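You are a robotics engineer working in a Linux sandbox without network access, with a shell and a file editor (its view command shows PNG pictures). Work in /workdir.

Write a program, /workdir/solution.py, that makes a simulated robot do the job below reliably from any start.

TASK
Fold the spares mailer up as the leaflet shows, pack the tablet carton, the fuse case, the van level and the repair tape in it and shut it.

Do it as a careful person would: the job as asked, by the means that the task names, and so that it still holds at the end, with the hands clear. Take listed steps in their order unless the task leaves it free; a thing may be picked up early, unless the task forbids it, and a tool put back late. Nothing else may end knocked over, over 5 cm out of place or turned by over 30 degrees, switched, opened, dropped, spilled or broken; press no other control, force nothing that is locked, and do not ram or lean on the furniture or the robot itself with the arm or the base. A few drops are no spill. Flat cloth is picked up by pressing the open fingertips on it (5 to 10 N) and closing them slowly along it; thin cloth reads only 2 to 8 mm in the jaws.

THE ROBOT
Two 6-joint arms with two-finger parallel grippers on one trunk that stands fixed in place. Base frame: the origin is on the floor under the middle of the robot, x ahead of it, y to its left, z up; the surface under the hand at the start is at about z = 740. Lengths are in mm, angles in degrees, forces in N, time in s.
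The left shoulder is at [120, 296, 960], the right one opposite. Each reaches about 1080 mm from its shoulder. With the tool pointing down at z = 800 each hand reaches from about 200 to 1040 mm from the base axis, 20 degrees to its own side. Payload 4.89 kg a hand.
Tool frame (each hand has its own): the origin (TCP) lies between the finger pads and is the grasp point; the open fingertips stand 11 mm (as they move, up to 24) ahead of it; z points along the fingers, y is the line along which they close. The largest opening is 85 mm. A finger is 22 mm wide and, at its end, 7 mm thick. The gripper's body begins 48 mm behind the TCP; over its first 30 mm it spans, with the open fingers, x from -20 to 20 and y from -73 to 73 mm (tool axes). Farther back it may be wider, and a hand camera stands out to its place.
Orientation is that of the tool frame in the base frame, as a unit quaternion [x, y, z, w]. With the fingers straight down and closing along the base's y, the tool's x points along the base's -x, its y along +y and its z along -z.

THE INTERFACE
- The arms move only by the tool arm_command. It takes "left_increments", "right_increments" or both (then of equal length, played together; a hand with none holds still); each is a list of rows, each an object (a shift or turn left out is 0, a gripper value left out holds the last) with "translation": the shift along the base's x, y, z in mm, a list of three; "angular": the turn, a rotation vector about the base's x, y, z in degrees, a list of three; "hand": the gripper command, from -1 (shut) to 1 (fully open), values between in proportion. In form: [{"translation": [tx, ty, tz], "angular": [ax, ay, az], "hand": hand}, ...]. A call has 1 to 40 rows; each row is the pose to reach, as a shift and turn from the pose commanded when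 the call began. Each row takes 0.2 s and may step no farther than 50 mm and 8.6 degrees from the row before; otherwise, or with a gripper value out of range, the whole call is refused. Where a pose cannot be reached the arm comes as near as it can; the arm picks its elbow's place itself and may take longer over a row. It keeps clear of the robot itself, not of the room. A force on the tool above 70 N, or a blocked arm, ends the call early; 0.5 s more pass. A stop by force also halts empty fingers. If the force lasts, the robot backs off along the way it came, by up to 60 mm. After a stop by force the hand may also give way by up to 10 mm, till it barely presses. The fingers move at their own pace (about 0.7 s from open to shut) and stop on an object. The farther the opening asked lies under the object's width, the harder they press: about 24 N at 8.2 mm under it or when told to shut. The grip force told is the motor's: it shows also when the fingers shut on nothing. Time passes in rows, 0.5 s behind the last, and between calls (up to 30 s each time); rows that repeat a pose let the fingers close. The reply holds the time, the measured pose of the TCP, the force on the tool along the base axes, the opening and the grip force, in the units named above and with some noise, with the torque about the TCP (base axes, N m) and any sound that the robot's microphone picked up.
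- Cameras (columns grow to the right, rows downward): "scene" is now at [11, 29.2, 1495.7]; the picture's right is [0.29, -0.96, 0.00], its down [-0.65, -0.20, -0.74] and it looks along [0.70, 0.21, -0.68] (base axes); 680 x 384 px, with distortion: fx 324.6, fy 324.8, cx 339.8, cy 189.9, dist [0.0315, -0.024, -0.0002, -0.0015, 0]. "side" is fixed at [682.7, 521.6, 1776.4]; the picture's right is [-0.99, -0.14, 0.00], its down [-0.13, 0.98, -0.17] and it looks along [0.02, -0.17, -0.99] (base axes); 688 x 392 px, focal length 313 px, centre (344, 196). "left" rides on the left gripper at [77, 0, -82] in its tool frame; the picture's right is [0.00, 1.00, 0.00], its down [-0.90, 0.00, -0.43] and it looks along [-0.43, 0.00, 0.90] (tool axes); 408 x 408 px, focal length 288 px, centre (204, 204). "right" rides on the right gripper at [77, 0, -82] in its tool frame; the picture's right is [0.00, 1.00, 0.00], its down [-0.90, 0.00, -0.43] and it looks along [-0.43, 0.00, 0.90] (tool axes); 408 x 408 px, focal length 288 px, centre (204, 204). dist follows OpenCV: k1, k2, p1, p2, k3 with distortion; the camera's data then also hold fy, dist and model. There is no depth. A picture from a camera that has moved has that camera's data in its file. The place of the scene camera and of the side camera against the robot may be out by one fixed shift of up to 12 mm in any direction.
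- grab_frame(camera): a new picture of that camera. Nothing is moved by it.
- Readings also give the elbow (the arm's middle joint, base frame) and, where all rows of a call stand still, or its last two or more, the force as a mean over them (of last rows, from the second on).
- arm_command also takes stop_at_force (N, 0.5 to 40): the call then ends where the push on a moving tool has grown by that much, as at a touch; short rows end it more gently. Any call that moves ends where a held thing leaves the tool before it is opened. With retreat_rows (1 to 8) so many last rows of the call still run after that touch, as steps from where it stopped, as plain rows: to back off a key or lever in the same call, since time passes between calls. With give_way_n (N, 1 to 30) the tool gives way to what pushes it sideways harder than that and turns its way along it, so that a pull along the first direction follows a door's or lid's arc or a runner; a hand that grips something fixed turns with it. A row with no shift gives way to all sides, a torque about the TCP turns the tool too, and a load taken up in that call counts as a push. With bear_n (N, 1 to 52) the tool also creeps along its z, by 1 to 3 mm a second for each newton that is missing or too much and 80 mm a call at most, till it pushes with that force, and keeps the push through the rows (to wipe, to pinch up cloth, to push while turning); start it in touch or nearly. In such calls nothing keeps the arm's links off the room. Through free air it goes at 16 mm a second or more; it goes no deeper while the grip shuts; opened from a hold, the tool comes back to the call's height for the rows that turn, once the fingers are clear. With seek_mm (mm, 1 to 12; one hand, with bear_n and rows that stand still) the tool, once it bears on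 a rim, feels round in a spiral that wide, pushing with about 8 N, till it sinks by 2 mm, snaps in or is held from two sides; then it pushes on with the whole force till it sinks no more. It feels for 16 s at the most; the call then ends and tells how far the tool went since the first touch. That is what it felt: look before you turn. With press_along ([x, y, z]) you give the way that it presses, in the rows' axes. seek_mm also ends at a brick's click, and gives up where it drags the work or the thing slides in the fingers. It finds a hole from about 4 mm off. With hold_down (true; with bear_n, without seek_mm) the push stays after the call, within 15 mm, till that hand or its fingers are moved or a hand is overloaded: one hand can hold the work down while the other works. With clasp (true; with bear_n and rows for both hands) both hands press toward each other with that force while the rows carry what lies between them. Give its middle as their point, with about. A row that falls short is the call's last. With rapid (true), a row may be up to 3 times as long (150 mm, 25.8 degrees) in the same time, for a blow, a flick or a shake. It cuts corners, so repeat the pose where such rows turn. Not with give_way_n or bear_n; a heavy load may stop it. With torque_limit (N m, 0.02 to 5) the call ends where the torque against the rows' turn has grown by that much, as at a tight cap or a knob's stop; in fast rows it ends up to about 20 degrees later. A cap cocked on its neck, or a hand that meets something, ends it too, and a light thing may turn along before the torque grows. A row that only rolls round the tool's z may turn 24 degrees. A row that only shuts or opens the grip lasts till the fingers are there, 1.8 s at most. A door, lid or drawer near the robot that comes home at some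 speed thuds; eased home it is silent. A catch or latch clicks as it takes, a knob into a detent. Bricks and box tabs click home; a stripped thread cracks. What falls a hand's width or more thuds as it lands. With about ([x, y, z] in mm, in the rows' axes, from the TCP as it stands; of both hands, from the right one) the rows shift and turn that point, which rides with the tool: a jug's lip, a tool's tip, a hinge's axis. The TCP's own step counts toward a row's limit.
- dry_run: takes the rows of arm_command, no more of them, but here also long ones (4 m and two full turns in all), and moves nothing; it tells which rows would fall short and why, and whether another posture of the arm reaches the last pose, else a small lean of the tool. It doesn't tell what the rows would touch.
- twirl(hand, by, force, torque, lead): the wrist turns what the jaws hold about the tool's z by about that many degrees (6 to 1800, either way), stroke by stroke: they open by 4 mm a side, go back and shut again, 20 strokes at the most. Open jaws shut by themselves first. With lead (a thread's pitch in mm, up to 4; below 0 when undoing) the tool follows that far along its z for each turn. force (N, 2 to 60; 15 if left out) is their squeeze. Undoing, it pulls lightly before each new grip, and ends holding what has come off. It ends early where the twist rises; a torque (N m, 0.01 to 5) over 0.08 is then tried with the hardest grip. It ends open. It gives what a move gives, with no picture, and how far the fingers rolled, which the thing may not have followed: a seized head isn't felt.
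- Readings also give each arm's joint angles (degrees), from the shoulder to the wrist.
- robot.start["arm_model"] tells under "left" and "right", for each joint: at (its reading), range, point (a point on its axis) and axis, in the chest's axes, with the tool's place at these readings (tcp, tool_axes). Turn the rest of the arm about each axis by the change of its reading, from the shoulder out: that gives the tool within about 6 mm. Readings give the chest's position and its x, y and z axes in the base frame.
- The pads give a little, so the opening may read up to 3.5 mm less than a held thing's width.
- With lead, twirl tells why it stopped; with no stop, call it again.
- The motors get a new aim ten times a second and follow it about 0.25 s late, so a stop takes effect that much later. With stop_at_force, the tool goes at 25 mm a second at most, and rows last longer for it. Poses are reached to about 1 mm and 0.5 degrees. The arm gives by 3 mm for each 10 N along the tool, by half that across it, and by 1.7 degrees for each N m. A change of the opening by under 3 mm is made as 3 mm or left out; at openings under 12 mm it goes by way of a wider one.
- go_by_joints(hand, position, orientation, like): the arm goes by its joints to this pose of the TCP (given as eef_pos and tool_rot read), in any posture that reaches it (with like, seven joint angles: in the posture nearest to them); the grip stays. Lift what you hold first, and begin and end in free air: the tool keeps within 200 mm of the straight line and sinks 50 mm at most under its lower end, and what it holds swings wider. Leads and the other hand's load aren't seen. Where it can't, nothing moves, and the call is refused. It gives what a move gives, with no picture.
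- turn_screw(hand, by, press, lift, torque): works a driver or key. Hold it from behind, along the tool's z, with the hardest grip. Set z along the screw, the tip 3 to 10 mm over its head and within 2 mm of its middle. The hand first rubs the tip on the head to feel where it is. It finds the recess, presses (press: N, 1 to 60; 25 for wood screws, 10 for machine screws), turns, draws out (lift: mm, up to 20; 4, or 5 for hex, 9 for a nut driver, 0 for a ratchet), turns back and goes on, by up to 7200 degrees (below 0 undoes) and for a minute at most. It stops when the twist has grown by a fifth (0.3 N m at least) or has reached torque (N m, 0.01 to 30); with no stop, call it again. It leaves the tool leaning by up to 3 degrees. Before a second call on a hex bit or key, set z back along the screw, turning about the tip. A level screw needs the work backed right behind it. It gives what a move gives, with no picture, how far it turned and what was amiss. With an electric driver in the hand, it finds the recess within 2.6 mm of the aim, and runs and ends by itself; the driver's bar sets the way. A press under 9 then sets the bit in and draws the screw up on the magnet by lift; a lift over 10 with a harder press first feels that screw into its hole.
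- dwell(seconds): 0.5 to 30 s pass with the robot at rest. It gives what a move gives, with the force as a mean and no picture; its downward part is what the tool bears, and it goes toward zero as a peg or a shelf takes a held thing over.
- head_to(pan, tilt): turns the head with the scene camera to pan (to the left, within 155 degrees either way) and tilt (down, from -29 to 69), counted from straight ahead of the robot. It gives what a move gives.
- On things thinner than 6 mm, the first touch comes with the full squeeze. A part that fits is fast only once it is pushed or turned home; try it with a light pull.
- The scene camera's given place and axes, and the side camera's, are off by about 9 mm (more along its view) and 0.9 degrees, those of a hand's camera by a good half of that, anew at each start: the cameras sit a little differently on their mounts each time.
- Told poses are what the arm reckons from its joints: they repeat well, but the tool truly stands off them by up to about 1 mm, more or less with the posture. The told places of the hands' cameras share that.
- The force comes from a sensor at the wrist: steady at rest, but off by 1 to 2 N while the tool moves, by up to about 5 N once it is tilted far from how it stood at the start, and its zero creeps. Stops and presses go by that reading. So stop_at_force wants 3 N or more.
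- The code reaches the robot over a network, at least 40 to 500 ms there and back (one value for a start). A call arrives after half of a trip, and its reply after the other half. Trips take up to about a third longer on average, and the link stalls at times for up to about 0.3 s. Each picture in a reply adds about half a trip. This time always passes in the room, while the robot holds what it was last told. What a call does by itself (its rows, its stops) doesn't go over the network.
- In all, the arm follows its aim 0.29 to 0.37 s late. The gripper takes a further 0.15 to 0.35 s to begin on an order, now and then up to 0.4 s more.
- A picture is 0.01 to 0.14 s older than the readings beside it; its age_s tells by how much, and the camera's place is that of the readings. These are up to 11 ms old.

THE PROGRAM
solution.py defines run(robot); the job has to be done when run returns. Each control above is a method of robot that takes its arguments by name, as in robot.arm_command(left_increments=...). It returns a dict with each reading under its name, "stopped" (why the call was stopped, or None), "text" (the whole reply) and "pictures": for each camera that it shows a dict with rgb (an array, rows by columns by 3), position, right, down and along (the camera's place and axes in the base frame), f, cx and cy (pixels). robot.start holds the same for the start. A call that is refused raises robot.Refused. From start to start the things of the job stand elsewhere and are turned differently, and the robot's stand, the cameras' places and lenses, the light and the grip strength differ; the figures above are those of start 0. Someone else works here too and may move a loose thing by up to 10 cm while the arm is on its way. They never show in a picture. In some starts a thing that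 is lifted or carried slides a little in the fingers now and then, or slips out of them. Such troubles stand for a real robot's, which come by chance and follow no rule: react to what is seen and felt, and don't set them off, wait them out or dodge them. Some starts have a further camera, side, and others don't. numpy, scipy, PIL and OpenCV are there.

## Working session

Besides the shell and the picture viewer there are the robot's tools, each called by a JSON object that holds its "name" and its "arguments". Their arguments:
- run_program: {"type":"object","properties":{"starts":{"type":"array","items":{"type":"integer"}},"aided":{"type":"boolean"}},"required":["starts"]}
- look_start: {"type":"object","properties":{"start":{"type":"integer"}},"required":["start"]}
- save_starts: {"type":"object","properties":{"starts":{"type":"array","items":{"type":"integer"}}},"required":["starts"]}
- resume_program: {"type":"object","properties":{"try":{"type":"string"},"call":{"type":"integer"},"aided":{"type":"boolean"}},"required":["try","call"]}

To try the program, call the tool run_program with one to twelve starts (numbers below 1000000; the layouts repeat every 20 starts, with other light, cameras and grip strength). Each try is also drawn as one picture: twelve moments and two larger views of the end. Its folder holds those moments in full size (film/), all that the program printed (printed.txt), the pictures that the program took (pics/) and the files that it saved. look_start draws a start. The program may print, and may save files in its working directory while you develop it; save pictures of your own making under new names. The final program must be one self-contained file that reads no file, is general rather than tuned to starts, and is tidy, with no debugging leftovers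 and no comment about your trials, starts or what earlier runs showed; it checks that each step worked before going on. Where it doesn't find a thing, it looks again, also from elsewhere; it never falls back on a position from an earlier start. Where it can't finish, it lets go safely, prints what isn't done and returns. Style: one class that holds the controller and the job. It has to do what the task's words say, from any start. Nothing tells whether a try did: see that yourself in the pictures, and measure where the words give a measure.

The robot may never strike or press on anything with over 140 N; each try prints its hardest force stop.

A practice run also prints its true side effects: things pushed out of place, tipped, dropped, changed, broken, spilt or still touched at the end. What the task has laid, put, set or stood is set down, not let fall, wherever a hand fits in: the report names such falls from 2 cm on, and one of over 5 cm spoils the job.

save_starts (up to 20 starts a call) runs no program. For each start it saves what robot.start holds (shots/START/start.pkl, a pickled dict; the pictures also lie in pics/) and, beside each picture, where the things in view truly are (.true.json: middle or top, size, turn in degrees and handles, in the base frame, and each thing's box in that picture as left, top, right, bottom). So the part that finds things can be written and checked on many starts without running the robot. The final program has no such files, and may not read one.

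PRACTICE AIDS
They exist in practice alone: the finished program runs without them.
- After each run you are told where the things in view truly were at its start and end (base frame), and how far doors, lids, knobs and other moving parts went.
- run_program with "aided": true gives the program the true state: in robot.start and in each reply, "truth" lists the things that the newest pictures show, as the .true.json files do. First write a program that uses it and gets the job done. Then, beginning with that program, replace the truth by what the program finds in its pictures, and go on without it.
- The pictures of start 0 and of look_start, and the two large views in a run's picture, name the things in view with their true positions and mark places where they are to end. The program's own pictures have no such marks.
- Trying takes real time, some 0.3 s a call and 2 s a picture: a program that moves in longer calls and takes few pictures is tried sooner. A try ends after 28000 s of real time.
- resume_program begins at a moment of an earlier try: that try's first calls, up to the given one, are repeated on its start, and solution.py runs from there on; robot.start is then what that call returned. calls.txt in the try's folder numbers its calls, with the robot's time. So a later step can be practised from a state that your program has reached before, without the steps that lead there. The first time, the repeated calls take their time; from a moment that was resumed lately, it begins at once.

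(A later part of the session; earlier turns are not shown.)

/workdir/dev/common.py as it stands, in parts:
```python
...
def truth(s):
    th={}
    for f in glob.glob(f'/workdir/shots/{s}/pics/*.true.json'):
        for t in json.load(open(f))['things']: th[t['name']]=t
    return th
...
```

```bash
cd /workdir; ls runs runs/013_start17 runs/013_start17/film pics | head -80; cat runs/013_start17/printed.txt | cut -c1-260; cat dev/geo.py
```

```text
pics:

runs:
002_start4
003_start4
004_start4
005_start4
006_start4
007_start4
008_start4
009_start4
010_start4
011_start4
011_start6
011_start9
012_start14
013_start17

runs/013_start17:
calls.txt
film
film.png
pics
printed.txt
solution.py

runs/013_start17/film:
00_0s.png
01_20s.png
02_39s.png
03_55s.png
04_75s.png
05_92s.png
06_118s.png
07_143s.png
08_178s.png
09_210s.png
10_247s.png
11_278s.png
table [220.4  56.6 740. ] 45.0 814.0 work [500.  10. 740.]
7 t16 picked van level: off [0. 0. 1.] 0 tilt 0  | L [0. 0. 0.] 85.1 R [0. 0. 0.] 44.1
14 t33 picked repair tape: off [0. 0. 1.] 0 tilt 0  | L [ 0.  0. -0.] 85.1 R [0. 0. 0.] 48.5
20 t47 locate: off [0. 0. 1.] 0 tilt 0  | L [0. 0. 0.] 85.1 R [1. 0. 0.] 0.0
   STOP 22 stopped in row 4 (left hand): the force on the tool changed by as much as was asked; the c
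25 t58 locate: off [ 1. 49.  2.] -1 tilt 0  | L [ 0.  0. -0.] 85.1 R [ 0. -0. -0.] 0.0
   STOP 27 stopped in row 3 (left hand): the force on the tool changed by as much as was asked; the c
30 t68 locate: off [ 1. 26.  1.] 0 tilt 0  | L [ 0. -0. -0.] 85.1 R [ 0. -0. -0.] 0.0
   STOP 32 stopped in row 3 (left hand): the force on the tool changed by as much as was asked; the c
35 t77 locate: off [-1. 14.  2.] 0 tilt 0  | L [ 0. -0.  0.] 84.7 R [-0.  0. -0.] 0.0
   STOP 37 stopped in row 3 (left hand): the force on the tool changed by as much as was asked; the c
40 t86 locate: off [1. 7. 2.] 0 tilt 0  | L [ 0.  1. -0.] 84.7 R [ 0.  0. -0.] 0.0
43 t103 front folded: off [ -1. -14.  24.] 0 tilt 31 front=123 lfe=-1 rfe=-1 | L [-4.  5.  9.] 3.2 R [ 0.  0. -0.] 0.0
44 t110 carried: off [-0. -1.  4.] 0 tilt 2 front=90 lfe=-1 low=2 rfe=-1 lbe=2 | L [1. 1. 1.] 2.9 R [ 1. -0. -1.] 0.0
46 t115 tipped: off [-7. -2. 53.] 0 tilt 17 front=85 lfe=-1 low=2 lwt=5 rfe=-1 | L [-0.  1.  0.] 2.9 R [ 2. -0.  1.] 0.0
48 t118 under: off [-7. -2. 54.] 0 tilt 17 front=86 rw=1 lfe=-1 low=2 lwt=4 rfe=-1 | L [-0.  0. -0.] 2.9 R [1. 0. 0.] 0.0
51 t127 held: off [-16.  -2.   1.] 4 tilt 0 front=79 rw=1 lfe=-1 lbe=1 liw=1 | L [-5.  0. 20.] 0.0 R [1. 0. 1.] 0.0
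53 t136 locate: off [-16.  -2.   1.] 4 tilt 0 front=79 lfe=-1 lbe=1 liw=1 rfe=-1 | L [-4.  0. 20.] 0.0 R [ 0. -0.  1.] 0.0
57 t151 back pressed: off [0. 0. 2.] 0 tilt 0 rwt=1 rfe=-1 lfe=-1 front=79 | L [-1.  0. -0.] 0.0 R [-4.  1. 26.] 0.0
59 t158 locate: off [0. 0. 2.] 0 tilt 0 rwt=1 rfe=-1 front=79 lfe=-1 rw=1 | L [-0.  1.  0.] 0.0 R [-3.  1. 25.] 0.0
61 t167 back ear: off [0. 0. 2.] 0 tilt 0 rwt=1 rfe=-1 lfe=-1 | L [-1.  0. -0.] 0.0 R [-3.  0. 26.] 0.0
63 t178 locate: off [0. 0. 2.] 0 tilt 0 rwt=1 rfe=-1 front=76 lfe=82 rw=1 | L [-0.  1. -0.] 0.0 R [-3.  0. 26.] 0.0
65 t185 front pinched: off [0. 0. 2.] 0 tilt 0 rwt=1 front=90 rfe=-1 lfe=82 | L [-3. -0.  0.] 2.9 R [-2.  0. 26.] 0.0
68 t196 back ear: off [0. 0. 2.] 0 tilt 0 front=89 lfe=82 rwt=1 rfe=-1 | L [-0.  0. -0.] 2.9 R [1. 0. 2.] 0.0
70 t205 locate: off [0. 0. 2.] 0 tilt 0 front=89 lfe=82 rfe=84 rwt=1 | L [0. 0. 0.] 2.9 R [ 1. -0.  1.] 0.0
72 t210 tipped: off [-2. -1. 22.] 0 tilt 6 front=87 lfe=82 rwt=1 rfe=84 | L [-1.  0. -1.] 2.9 R [1. 0. 1.] 0.0
76 t215 under: off [-1. -1.  2.] 0 tilt 0 riw=6 front=89 lfe=82 rwt=7 row=12 rfe=84 | L [-1.  1.  3.] 2.9 R [ 0. -1.  1.] 0.0
78 t219 side 10: off [-1. -1.  1.] 1 tilt 0 riw=5 front=89 rwt=6 lfe=82 row=84 rfe=89 | L [-2.  4.  8.] 3.2 R [ 1. -0.  1.] 0.0
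80 t221 side 14: off [-1. -1.  1.] 1 tilt 0 riw=14 rwt=37 front=89 lfe=82 row=90 rfe=90 | L [-2.  4.  4.] 3.2 R [ 1. -1.  4.] 43.1
82 t224 side 18: off [-1. -1.  1.] 1 tilt 0 rwt=87 riw=11 row=90 front=89 rfe=90 lfe=82 | L [-2.  3.  3.] 3.2 R [ 1. -1.  2.] 55.3
84 t226 side 22: off [-0. -1.  1.] 0 tilt 0 rwt=99 riw=45 row=89 rfe=89 front=89 lfe=82 | L [-0.  0.  1.] 2.9 R [1. 1. 3.] 34.4
86 t230 side 30: off [ 1. -0.  1.] 0 tilt 0 riw=70 row=89 rwt=93 rfe=89 front=89 lfe=82 | L [ 2. -4.  1.] 2.9 R [-3. 10. 24.] 22.0
88 t232 squeezed: off [ 1. -0.  1.] 0 tilt 0 riw=72 row=89 rwt=91 rfe=89 front=89 lfe=82 | L [ 1. -4.  2.] 2.9 R [-3.  9. 25.] 21.7
91 t238 locate: off [ 1. -0.  1.] 0 tilt 0 riw=76 row=89 rwt=88 rfe=89 front=89 lfe=82 | L [-0.  0. -0.] 35.9 R [-3.  6. 23.] 20.7
93 t242 tipped: off [ 1.  1. 10.] 0 tilt 5 riw=108 row=90 rwt=70 rfe=90 rbe=5 front=89 | L [-1.  0. -1.] 0.0 R [-2. -2. 20.] 10.8
97 t247 under: off [-1.  1.  2.] 0 tilt 0 riw=103 row=90 rwt=78 liw=6 rfe=90 lwt=7 low=12 rbe=1 front=89 lfe=82 | L [-1.  1. -1.] 0.0 R [-1. -4. 22.] 9.1
   TEXT 98 heard: click, click
99 t252 side 10: off [-1.  2.  2.] 0 tilt 0 riw=101 row=90 rwt=80 liw=6 rfe=90 lwt=6 low=84 lfe=89 rbe=1 front=89 | L [-0.  1. -0.] 0.0 R [ 0. -3. 19.] 9.1
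101 t254 side 14: off [-1.  2.  1.] 0 tilt 0 riw=101 row=90 rwt=80 liw=13 rfe=90 lwt=38 low=90 lfe=90 rbe=1 front=89 | L [0. 2. 2.] 43.1 R [-1. -2. 20.] 9.1
103 t257 side 18: off [-1.  2.  1.] 0 tilt 0 riw=101 row=90 lwt=87 rwt=80 liw=10 rfe=90 low=90 lfe=90 rbe=1 front=89 | L [0. 1. 2.] 55.3 R [-1. -3. 21.] 9.1
105 t260 side 22: off [-1.  2.  1.] 0 tilt 0 riw=101 row=90 lwt=99 liw=44 rwt=80 low=89 rfe=90 lfe=89 rbe=1 front=89 | L [ 1. -1.  3.] 34.4 R [-0. -2. 20.] 9.1
107 t262 side 30: off [-1.  2.  1.] 0 tilt 0 riw=101 row=90 liw=74 low=89 lwt=90 rwt=80 lfe=89 rfe=90 rbe=1 lbe=1 | L [-6. -6. 28.] 21.3 R [ 2. -2. 18.] 9.1
109 t264 squeezed: off [-1.  2.  1.] 0 tilt 0 riw=101 row=90 liw=75 low=89 lwt=89 rwt=80 lfe=89 rfe=90 rbe=1 lbe=1 | L [-6. -6. 28.] 20.7 R [ 0. -2. 19.] 9.1
114 t276 locate: off [0. 2. 2.] 0 tilt 0 rwt=80 lwt=78 rfe=90 lfe=90 riw=99 row=90 liw=102 low=90 front=89 rbe=1 | L [-0. -0. -0.] 35.9 R [ 1. -0.  1.] 36.5
115 t276 locate: off [0. 0. 2.] 0 tilt 0 rwt=80 lwt=78 rfe=90 lfe=90 riw=99 row=90 liw=102 low=90 front=89 rbe=1 | L [-0. -0. -0.] 35.9 R [ 1. -0.  1.] 36.5
import numpy as np, pickle, cv2
from scipy.spatial.transform import Rotation as Rot
from PIL import Image
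from base import A,unit,rz,rot,frame
np.set_printoptions(suppress=True,precision=1,linewidth=160)
START=pickle.load(open('/workdir/shots/0/start.pkl','rb'))
class Arm:
    def __init__(s,h,st=START):
        m=st['arm_model'][h]; i=[0,1,3,4,5,6]
        s.q0=A(m['at'])[i]; s.lim=A(m['range'])[i]; s.pt=A(m['point'])[i]+A(0,0,960); s.ax=A(m['axis'])[i]; s.ax/=np.linalg.norm(s.ax,axis=1)[:,None]
        s.tcp=A(m['tcp'])+A(0,0,960); s.R=Rot.from_matrix(A(m['tool_axes']).T).as_matrix()
    def fk(s,q):
        R=np.eye(3); t=np.zeros(3); P=[];X=[]
        Rs=Rot.from_rotvec(s.ax*np.radians(q-s.q0)[:,None]).as_matrix()
        for p,a,r in zip(s.pt,s.ax,Rs):
            P.append(R@p+t); X.append(R@a); t=R@(p-r@p)+t; R=R@r
        return R@s.tcp+t,R@s.R,np.array(P),np.array(X)
    def ik(s,p,R,q,n=30):
        q=q.copy()
        for _ in range(n):
            t,T,P,X=s.fk(q); e=np.r_[p-t,200*Rot.from_matrix(R@T.T).as_rotvec()]
            if np.linalg.norm(e)<.05: break
            J=np.vstack([np.cross(X,t-P).T,200*X.T]); d=np.degrees(J.T@np.linalg.solve(J@J.T+25*np.eye(6),e))
            q=np.clip(q+d*min(1,15/abs(d).max()),s.lim[:,0],s.lim[:,1])
        return q,np.linalg.norm(e)
    def capsules(s,q):
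        t,T,P,X=s.fk(q); sh=P[1]; ax=X[1]; sg=np.sign((P[2]-P[1])@ax)
        el=P[2]; w1=P[3]; w2=P[4]; w3=P[5]; el2=el+ax*((w1-el)@ax)
        return [(sh,el,58),(el,el2,58),(el2,w1,45),(w1-unit(w2-w1)*10,w2,42),(w2-unit(w3-w2)*45,w3,42),(w3-T[:,2]*140,t-T[:,2]*100,42)]
def tiplen(g): return 24.3-13.3*(g/85)**2.1
def boxpts(lo,hi,h=3):
    g=[np.linspace(a,b,max(2,int(np.ceil((b-a)/h))+1)) for a,b in zip(lo,hi)]
    P=np.stack(np.meshgrid(*g,indexing='ij'),-1).reshape(-1,3)
    return P[((P==A(lo))|(P==A(hi))).any(1)]
def link(a,b,r,w,h=3):
    a,b=A(a),A(b); L=np.linalg.norm(b-a); u=(b-a)/L
    P=boxpts((-w,-r*.7,-r),(w,L+r*.7,r),h)
    return np.c_[P[:,0],a[0]+u[0]*P[:,1]-u[1]*P[:,2],a[1]+u[1]*P[:,1]+u[0]*P[:,2]]
_c={}
def gripper(g):
    g=round(g)
    if g in _c: return _c[g]
    L=tiplen(g); y=g/2
    kn=A(y+25,L-50); el=A(62+4*g/85,-71-10*g/85)
    F=[boxpts((-11,y,L-38),(11,y+6.3,L),2),boxpts((-7.5,y+6,L-42),(7.5,y+13.5,L-7),2.5),link((y+7.5,L-45),kn,6.5,13),link(kn,el,6.5,17,4),link((y+7.5,L-45),(13,-78),6.5,19,4),link(el,(31,-84),6,10,4)]
    F=np.vstack(F); F=np.vstack([F,F*A(1,-1,1)])
    B=[boxpts((-17,-18,-80),(17,18,-56),5)]
    for z in range(-68,-200,-6):
        a=np.linspace(0,2*np.pi,36,endpoint=False); r=min(39,22+(-68-z)*.8); B.append(np.c_[r*np.cos(a),r*np.sin(a),a*0+z])
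    C=boxpts((-14,-17,-34),(14,17,0),4)@np.array([[.9026,0,.4305],[0,1,0],[-.4305,0,.9026]])+A(77,0,-82)
    _c[g]=np.vstack([F]+B+[C,boxpts((35,-6,-125),(75,6,-105),5)]); return _c[g]
def hand(p,R,g): return gripper(g)@R.T+p
# panel: parent, pivot(x,y), outward direction, outline
def mir(P): return [(-x,y) for x,y in P]
def sym(P): return P+mir(P)[::-1]
PAN={'base':(None,(0,0),(0,0),sym([(98.2,-56.5),(98.2,56.5)])),
 'front':('base',(0,-56.5),(0,-1),sym([(95,-56.5),(95,-114.5)])),
 'back':('base',(0,56.5),(0,1),sym([(95,56.5),(95,114.8)])),
 'lid':('back',(0,114.8),(0,1),sym([(87,114.8),(87,224.2)])),
 'tuck':('lid',(0,224.2),(0,1),sym([(84,224.2),(84,255),(78,270),(64,276)]))}
for s_,n in ((1,'R'),(-1,'L')):
    f=(lambda P:P) if s_>0 else mir
    ear=[(95,59.5),(145,59.5),(145,100),(122,113),(95,113)]
    PAN['fe'+n]=('front',(95*s_,0),(s_,0),f([(x,-y) for x,y in ear])); PAN['be'+n]=('back',(95*s_,0),(s_,0),f(ear))
    PAN['out'+n]=('base',(98.2*s_,0),(s_,0),f([(98.2,-58),(156.3,-58),(156.3,58),(98.2,58)]))
    PAN['top'+n]=('out'+n,(156.3*s_,0),(s_,0),f([(156.3,-55),(163.1,-55),(163.1,55),(156.3,55)]))
    PAN['in'+n]=('top'+n,(163.1*s_,0),(s_,0),f([(163.1,-54),(220,-52),(220,52),(163.1,54)]))
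    PAN['wing'+n]=('lid',(87*s_,0),(s_,0),f([(87,118),(103,123),(118,138),(135,166),(135,206),(87,218)]))
def panels(ang):
    T={}
    for n,(par,pv,out,P) in PAN.items():
        if par is None: T[n]=(np.eye(3),np.zeros(3)); continue
        r=rot(np.cross((*out,0),(0,0,1)),ang.get(n,0)); p=A(*pv,1.5); R,t=T[par]
        T[n]=(R@r,R@(p-r@p)+t)
    return T
def pdist(pts,ang,names=None):
    out={}
    for n,(R,t) in panels(ang).items():
        if names and n not in names: continue
        q=(pts-t)@R; P=A(PAN[n][3]); E=np.roll(P,-1,0)-P
        N=np.c_[E[:,1],-E[:,0]]/np.linalg.norm(E,axis=1)[:,None]
        if N[0]@(P[0]-P.mean(0))<0: N=-N
        d=(q[:,:2]@N.T-(N*P).sum(1)).max(1); z=abs(q[:,2]-1.5)-1.5
        out[n]=float((np.hypot(np.maximum(d,0),np.maximum(z,0))+np.minimum(np.maximum(d,z),0)).min())
    return out
def near(pts,ang,lim=8):
    d=pdist(pts,ang); d['table']=pts[:,2].min(); return {k:round(float(v),1) for k,v in d.items() if v<lim}
def tip(point,z,x,g=0):
    R=frame(z,x); return A(point)-R[:,2]*tiplen(g),R,g
def draw(ang,hands,views=((0,-1,.05),(1,0,.05),(0,-.01,1)),S=1.0):
    ims=[]
    for v in views:
        v=unit(v); r=unit(np.cross((0,0,1),v)); u=np.cross(v,r); im=np.full((400,460,3),255,np.uint8)
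        pr=lambda P:np.c_[230+S*(P-A(0,30,90))@r,200-S*(P-A(0,30,90))@u].astype(np.int32)
        for H,col in zip(hands,((200,60,60),(60,60,220))):
            for a,b in pr(H):
                if 0<=a<460 and 0<=b<400: im[b,a]=col
        for n,(R,t) in panels(ang).items():
            P=A(PAN[n][3]); cv2.polylines(im,[pr(np.c_[P,np.full(len(P),1.5)]@R.T+t)],True,(0,120,0),1,cv2.LINE_AA)
        ims.append(im)
    return np.hstack(ims)
```

```bash
cd /workdir; ls shots/0 shots/0/pics; cat shots/0/pics/*scene.true.json | head -c 5000; cat dev/mont.py dev/common.py
```

```text
shots/0:
pics
start.pkl

shots/0/pics:
000_left.json
000_left.png
000_left.true.json
000_right.json
000_right.png
000_right.true.json
000_scene.json
000_scene.png
000_scene.true.json
000_side.json
000_side.png
000_side.true.json
{"time_s": 0.0, "things": [{"name": "spares mailer", "centre": [752.0, 404.0, 741.0], "size": [196.0, 113.0, 3.0], "yaw": -103.0, "tilt": 0, "foot_top_z": [740.0, 743.0], "box": [267, 168, 332, 206]}, {"name": "tablet carton", "centre": [1110.0, 373.0, 749.0], "size": [78.0, 46.0, 19.0], "yaw": -134.0, "tilt": 0, "foot_top_z": [740.0, 759.0], "box": [329, 122, 348, 137]}, {"name": "spares mailer inside", "top": [755.0, 403.0, 743.0], "size": [152.0, 86.0], "yaw": -103.0}, {"name": "fuse case", "centre": [925.0, 605.0, 749.0], "size": [62.0, 44.0, 18.0], "yaw": 14.0, "tilt": 0, "foot_top_z": [740.0, 758.0], "box": [260, 140, 275, 153]}, {"name": "van level", "centre": [775.0, 108.0, 748.0], "size": [56.0, 44.0, 16.0], "yaw": 84.0, "tilt": 0, "foot_top_z": [740.0, 756.0], "box": [377, 188, 396, 203]}, {"name": "repair tape", "centre": [590.0, 99.0, 749.0], "size": [54.0, 54.0, 19.0], "yaw": 19.0, "tilt": 0, "foot_top_z": [740.0, 759.0], "box": [368, 230, 387, 249]}, {"name":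 "spares mailer left front ear", "centre": [697.0, 540.0, 741.0], "handles": [[706.0, 558.0, 741.0]], "moves": "turns", "axis": [0.97, -0.23, 0.0], "pivot": [690.0, 516.0, 741.0], "now": -0.0, "shut_open": [90.0, 0.0], "box": [249, 182, 267, 196]}, {"name": "spares mailer front wall", "centre": [669.0, 423.0, 741.0], "moves": "turns", "axis": [0.23, 0.97, 0.0], "pivot": [697.0, 417.0, 741.0], "now": 0.0, "shut_open": [90.0, 0.0], "box": [257, 187, 314, 218]}, {"name": "spares mailer left outer wall", "centre": [781.0, 528.0, 741.0], "moves": "turns", "axis": [0.97, -0.23, 0.0], "pivot": [774.0, 499.0, 741.0], "now": -0.0, "shut_open": [90.0, 0.0], "box": [253, 163, 286, 187]}, {"name": "spares mailer left wall top", "centre": [788.0, 559.0, 741.0], "moves": "turns", "axis": [0.97, -0.23, 0.0], "pivot": [788.0, 556.0, 741.0], "now": 0.0, "shut_open": [90.0, 0.0], "box": [253, 163, 273, 180]}, {"name": "spares mailer left inner wall", "centre": [796.0, 590.0, 741.0], "handles": [[801.0, 610.0, 741.0]], "moves": "turns", "axis": [0.97, -0.23, 0.0], "pivot": [789.0, 562.0, 741.0], "now": 0.0, "shut_open": [90.0, 0.0], "box": [241, 159, 272, 179]}, {"name": "spares mailer right front ear", "centre": [642.0, 307.0, 741.0], "handles": [[641.0, 287.0, 741.0]], "moves": "turns", "axis": [-0.97, 0.23, 0.0], "pivot": [646.0, 331.0, 741.0], "now": -0.0, "shut_open": [90.0, 0.0], "box": [305, 206, 327, 220]}, {"name": "spares mailer left back ear", "centre": [861.0, 501.0, 741.0], "handles": [[862.0, 521.0, 741.0]], "moves": "turns", "axis": [0.97, -0.23, 0.0], "pivot": [857.0, 476.0, 741.0], "now": 0.0, "shut_open": [90.0, 0.0], "box": [277, 157, 295, 167]}, {"name": "spares mailer right outer wall", "centre": [722.0, 280.0, 741.0], "moves": "turns", "axis": [-0.97, 0.23, 0.0], "pivot":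 [729.0, 308.0, 741.0], "now": -0.0, "shut_open": [90.0, 0.0], "box": [315, 185, 348, 213]}, {"name": "spares mailer back wall", "centre": [835.0, 384.0, 741.0], "moves": "turns", "axis": [-0.23, -0.97, 0.0], "pivot": [807.0, 391.0, 741.0], "now": -0.0, "shut_open": [90.0, 0.0], "box": [287, 159, 340, 185]}, {"name": "spares mailer right wall top", "centre": [715.0, 248.0, 741.0], "moves": "turns", "axis": [-0.97, 0.23, 0.0], "pivot": [716.0, 252.0, 741.0], "now": 0.0, "shut_open": [90.0, 0.0], "box": [332, 192, 349, 213]}]}import sys,glob
from PIL import Image, ImageDraw
# mont.py rundir pattern cols size [from to]
d=sorted(glob.glob(f'/workdir/runs/{sys.argv[1]}*'))[-1]
fs=sorted(glob.glob(d+'/'+sys.argv[2]+'.png'))
fs=[f for f in fs if '/000_' not in f]
cols=int(sys.argv[3]); W=int(sys.argv[4])
if len(sys.argv)>5: fs=fs[int(sys.argv[5]):int(sys.argv[6])]
ims=[Image.open(f).convert('RGB') for f in fs]
ims=[i.resize((W,int(i.height*W/i.width)),Image.LANCZOS) for i in ims]
H=max(i.height for i in ims)
M=Image.new('RGB',(W*min(cols,len(ims)),H*((len(ims)+cols-1)//cols)))
for k,(i,f) in enumerate(zip(ims,fs)):
    ImageDraw.Draw(i).text((4,4),f.split('/')[-1],fill=(255,255,0)); M.paste(i,(k%cols*W,k//cols*H))
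M.save('/tmp/m.png'); print(len(fs))
import numpy as np, cv2, json, glob, pickle
from PIL import Image
def project(p,P):
    P=np.asarray(P,float); d=P-np.array(p['position'])
    z=d@np.array(p['along']); zz=np.where(z>1,z,1)
    x=d@np.array(p['right'])/zz; y=d@np.array(p['down'])/zz
    ok=z>1
    if 'dist' in p:
        k1,k2,p1,p2,k3=p['dist']; r2=x*x+y*y; ok=ok&(r2<2.0)
        g=1+k1*r2+k2*r2**2+k3*r2**3
        x,y=x*g+2*p1*x*y+p2*(r2+2*x*x), y*g+p1*(r2+2*y*y)+2*p2*x*y
    u=p['f']*x+p['cx']; v=p.get('fy',p['f'])*y+p['cy']
    return np.where(ok,u,-1e4),np.where(ok,v,-1e4)
def truth(s):
    th={}
    for f in glob.glob(f'/workdir/shots/{s}/pics/*.true.json'):
        for t in json.load(open(f))['things']: th[t['name']]=t
    return th
def load(path):
    p=json.load(open(path.replace('.png','.json'))); p['rgb']=np.array(Image.open(path).convert('RGB')); return p
```

View /workdir/runs/013_start17/film.png

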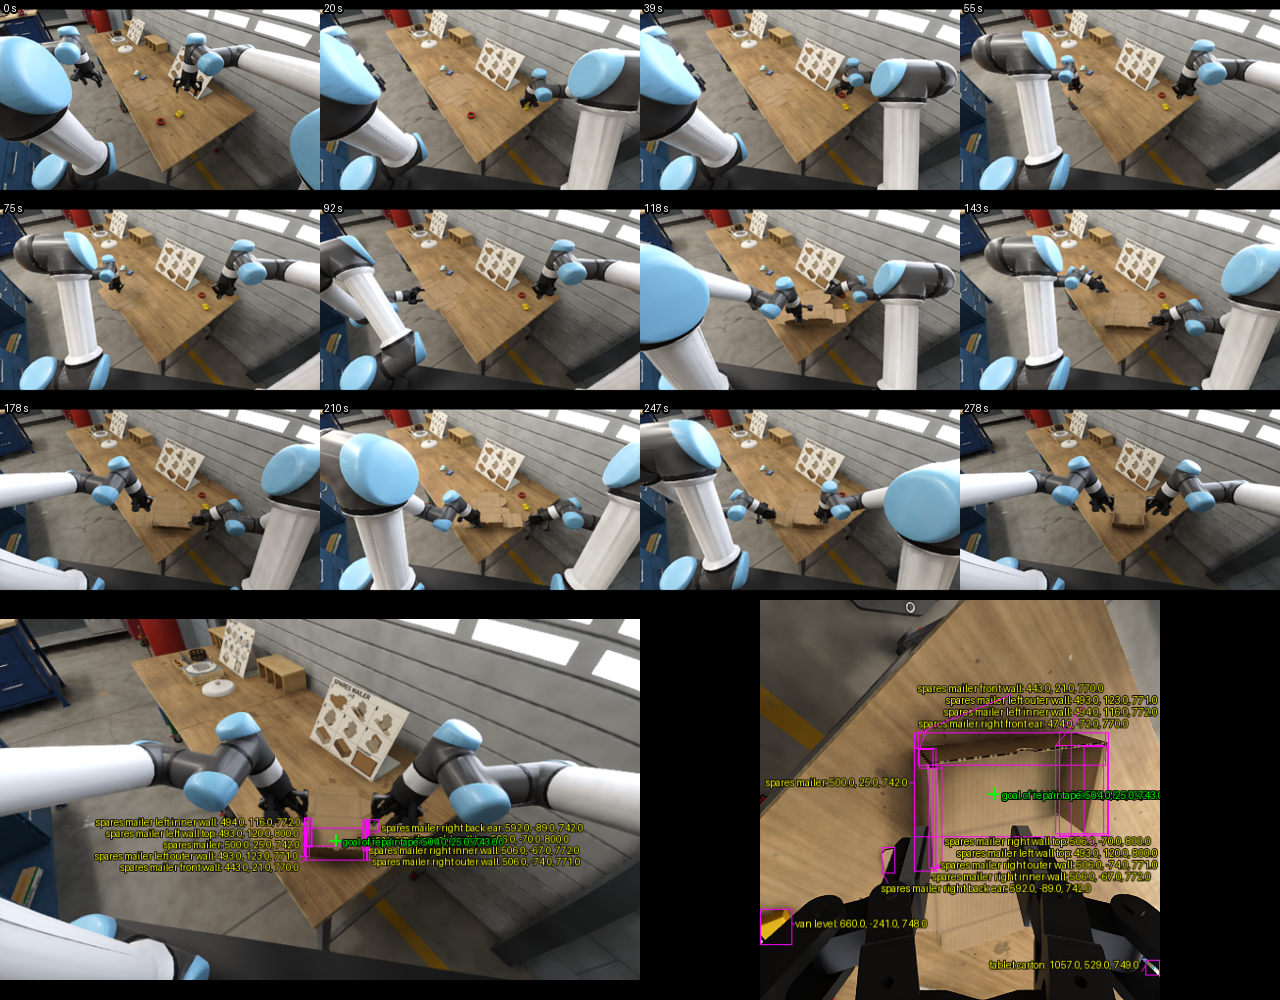

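```bash
cd /workdir; ls runs/013_start17/pics | head -20; cat runs/013_start17/pics/053_right.json; ls runs/013_start17/pics/*.true.json | head; cat runs/013_start17/calls.txt | sed -n 36,50p | cut -c1-200; python3 - <<'E'
import sys; sys.path.insert(0,'dev')
from common import truth
for k,t in truth(0).items():
    if 'now' in t: print(k,t['shut_open'],t.get('handles'))
    else: print(k,t)
E
```

```text
000_left.json
000_left.png
000_right.json
000_right.png
000_scene.json
000_scene.png
000_side.json
000_side.png
003_scene.json
003_scene.png
005_right.json
005_right.png
015_right.json
015_right.png
026_left.json
026_left.png
032_left.json
032_left.png
039_left.json
039_left.png
36 80.5 s arm_command
37 82.1 s arm_command
38 84.0 s arm_command
39 86.5 s arm_command
40 87.0 s grab_frame
41 92.1 s arm_command
42 94.4 s arm_command
43 103.4 s arm_command
44 109.5 s arm_command
45 114.6 s arm_command
46 115.0 s grab_frame
47 117.8 s arm_command
48 118.3 s grab_frame
49 125.6 s arm_command
50 127.2 s arm_command
spares mailer {'name': 'spares mailer', 'centre': [752.0, 404.0, 741.0], 'size': [196.0, 113.0, 3.0], 'yaw': -103.0, 'tilt': 0, 'foot_top_z': [740.0, 743.0], 'box': [52, 210, 196, 298]}
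tablet carton {'name': 'tablet carton', 'centre': [1110.0, 373.0, 749.0], 'size': [78.0, 46.0, 19.0], 'yaw': -134.0, 'tilt': 0, 'foot_top_z': [740.0, 759.0], 'box': [105, 391, 136, 408]}
spares mailer inside {'name': 'spares mailer inside', 'top': [755.0, 403.0, 743.0], 'size': [152.0, 86.0], 'yaw': -103.0}
fuse case {'name': 'fuse case', 'centre': [925.0, 605.0, 749.0], 'size': [62.0, 44.0, 18.0], 'yaw': 14.0, 'tilt': 0, 'foot_top_z': [740.0, 758.0], 'box': [236, 325, 269, 362]}
van level {'name': 'van level', 'centre': [775.0, 108.0, 748.0], 'size': [56.0, 44.0, 16.0], 'yaw': 84.0, 'tilt': 0, 'foot_top_z': [740.0, 756.0]}
repair tape {'name': 'repair tape', 'centre': [590.0, 99.0, 749.0], 'size': [54.0, 54.0, 19.0], 'yaw': 19.0, 'tilt': 0, 'foot_top_z': [740.0, 759.0]}
spares mailer left front ear [90.0, 0.0] [[706.0, 558.0, 741.0]]
spares mailer front wall [90.0, 0.0] None
spares mailer left outer wall [90.0, 0.0] None
spares mailer left wall top [90.0, 0.0] None
spares mailer left inner wall [90.0, 0.0] [[801.0, 610.0, 741.0]]
spares mailer right front ear [90.0, 0.0] [[641.0, 287.0, 741.0]]
spares mailer left back ear [90.0, 0.0] [[862.0, 521.0, 741.0]]
spares mailer right outer wall [90.0, 0.0] None
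spares mailer back wall [90.0, 0.0] None
spares mailer right wall top [90.0, 0.0] Nonecat: runs/013_start17/pics/053_right.json: No such file or directory
ls: cannot access 'runs/013_start17/pics/*.true.json': No such file or directory
```

```bash
cd /workdir/dev; cat e2.py e5.py | cut -c1-220; cat ../runs/013_start17/pics/026_left.json
```

```text
def run(robot):
    b=Base(robot)
    np.set_printoptions(suppress=True)
    def fr():
        m=b.tr['spares mailer']; c=A(m['centre']); c[2]=740; return c,rz(m['yaw'])
    c,M=fr()
    def P(tip,z,x,L=24):
        R=M@frame(z,x); return (c+M@A(tip)-R[:,2]*L,R)
    def rep(tag,h):
        p,R=b.pose(h); t=b.tr; print(tag,'tip',(M.T@(p+R[:,2]*24-c)).round(1),'F',(M.T@b.force(h)).round(1),'fw',t['front wall']['now'],t['spares mailer']['centre'],t['spares mailer']['yaw'])
    zr=(-.35,-.6,-.72)
    b.move(left=[(*P((-10,-190,120),(0,0,-1),(1,0,0)),0)],right=[(*P((0,20,150),zr,(1,0,0)),0)])
    b.go('right',P((0,20,18),zr,(1,0,0))); rep('r','right')
    b.go('right',*[b.cmd['right']]*7,bear_n=6,press_along=[0,0,-1]); rep('r hold','right')
    p,R=b.cmd['right']
    b.go('right',(p+A(0,50,0),R),step=5,bear_n=6,press_along=[0,0,-1]); rep('dragged','right')
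    b.go('right',(p+A(0,50,20),R)); c,M=fr()
    b.go('right',P((20,-32,18),zr,(1,0,0)))
    b.go('right',*[b.cmd['right']]*7,bear_n=20,hold_down=True,press_along=[0,0,-1]); rep('r hold','right')
    zl=(0,.7,-.7)
    L=lambda x,y,z:P((x,y,z),zl,(1,0,0))
    X=-26
    b.go('left',L(X,-140,10),L(X,-135,-20),L(X,-100,-20)); rep('under','left')
    for z in (-12,-8,-4,0,4,8,12,16): b.go('left',L(X,-100,z),step=3); rep(f'up {z}','left')
    for z in (8,0,-8,-20): b.go('left',L(X,-100,z),step=3); rep(f'down {z}','left')
    def arc(a,r=40): a=np.radians(a); return L(X,-56.5-r*np.cos(a)-6*np.sin(a),1.5+r*np.sin(a)-6*np.cos(a))
    b.go('left',L(X,-100,-5))
    for top in (45,60,90):
        b.go('left',*[arc(a) for a in range(0,top+1,5)],step=5); rep(f'push {top}','left')
        for a in range(top-15,-1,-15): b.go('left',arc(a+8),arc(a),step=5); rep('  rel','left')
    b.note(robot.dwell(seconds=20)); rep('20 s','left')
    p,R=b.cmd['right']; b.go('right',(p+A(0,0,15),R),P((80,0,22),zr,(1,0,0)))
    b.go('right',*[b.cmd['right']]*7,bear_n=20,hold_down=True,press_along=[0,0,-1]); rep('r hold','right')
    for top in (110,130,150):
        b.go('left',*[arc(a,46) for a in range(0,top+1,5)],step=5); rep(f'push {top}','left')
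        b.go('left',*[arc(a,46) for a in range(top,-1,-10)],step=8); rep('  rel','left')
    b.go('left',*[arc(a,46) for a in range(0,top+1,5)],step=5); rep(f'push {top}','left')
    b.note(robot.dwell(seconds=20)); rep('20 s','left')
    b.go('left',*[arc(a,46) for a in range(top,-1,-10)],step=8); rep('  rel','left')
    b.note(robot.dwell(seconds=30)); rep('30 s','left')
def run(robot):
    b=Base(robot)
    np.set_printoptions(suppress=True)
    def box():
        m=b.tr['spares mailer']; c=A(m['centre']); c[2]=740; return c,rz(m['yaw'])
    def rep(tag,n='spares mailer'):
        t=b.tr[n]; print(tag,t['centre'],t['yaw'],'tcp',b.pose('left')[0],'F',b.force('left'),b.o['t'])
    h='left'; dn=[0,0,-1]
    # far item drag
    b.go(h,(A(800,450,960),b.cmd[h][1],0)); b.snap('scene'); b.snap('left')
    for n,F in (('fuse case',4),):
        t=b.tr[n]; top=A(t['centre']); top[2]=t['foot_top_z'][1]; r=unit(A(*(top[:2]-A(60,420)),0))
        z=r*np.sin(np.radians(36))+A(0,0,-np.cos(np.radians(36))); R=frame(z,-r)
        P=lambda d,zz:(top+r*(d+9)+A(0,0,zz+6.5)-z*24.3,R,0)
        b.go(h,P(-30,70),P(0,30),P(0,30),P(0,5)); rep('above',n)
        b.go(h,*[b.cmd[h]]*3,bear_n=F,press_along=dn); rep('pressed',n)
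        p,R=b.cmd[h]; b.go(h,(p-r*40,R),step=10,bear_n=F,press_along=dn); rep('dragged',n)
        p,R=b.cmd[h]; b.go(h,(p-r*40+A(0,30,0),R),step=25); rep('dragged plain',n)
        p,R=b.cmd[h]; b.go(h,(p+A(0,0,60),R))
    for site,ax,F,ang in (((0,20),(1,0,0),10,25),((-128,0),(1,0,0),10,25)):
        c,M=box(); x=M@A(ax)
        if x[0]>0: x=-x
        R=frame((0,0,-1),x); p=c+M@A(*site,3+11)
        b.go(h,(p+A(0,0,80),R,85),(p+A(0,0,25),R),(p+A(0,0,4),R))
        b.go(h,*[b.cmd[h]]*3,bear_n=F,press_along=dn); rep('pressed')
        p,R=b.cmd[h]; b.go(h,(p,rz(ang)@R),turn=5,bear_n=F,press_along=dn); rep('turned')
        p,R=b.cmd[h]; b.go(h,(p+A(-50,0,0),rz(ang)@R),turn=5,bear_n=F,press_along=dn); rep('turned and shifted')
        p,R=b.cmd[h]; b.go(h,(p+A(0,40,0),R),step=15); rep('shifted plain')
        p,R=b.cmd[h]; b.go(h,(p+A(0,0,60),R))
    c,M=box()
    b.go(h,(c+A(0,0,260),frame((0,0,-1),(-1,0,0)),85)); b.snap(h)
{"position": [641.5, 374.6, 1071.2], "right": [-0.0012, 1.0, -0.0011], "down": [0.9024, 0.0015, 0.431], "along": [0.431, -0.0005, -0.9024], "f": 287.8, "cx": 204.0, "cy": 204.0, "age_s": 0.05}
```

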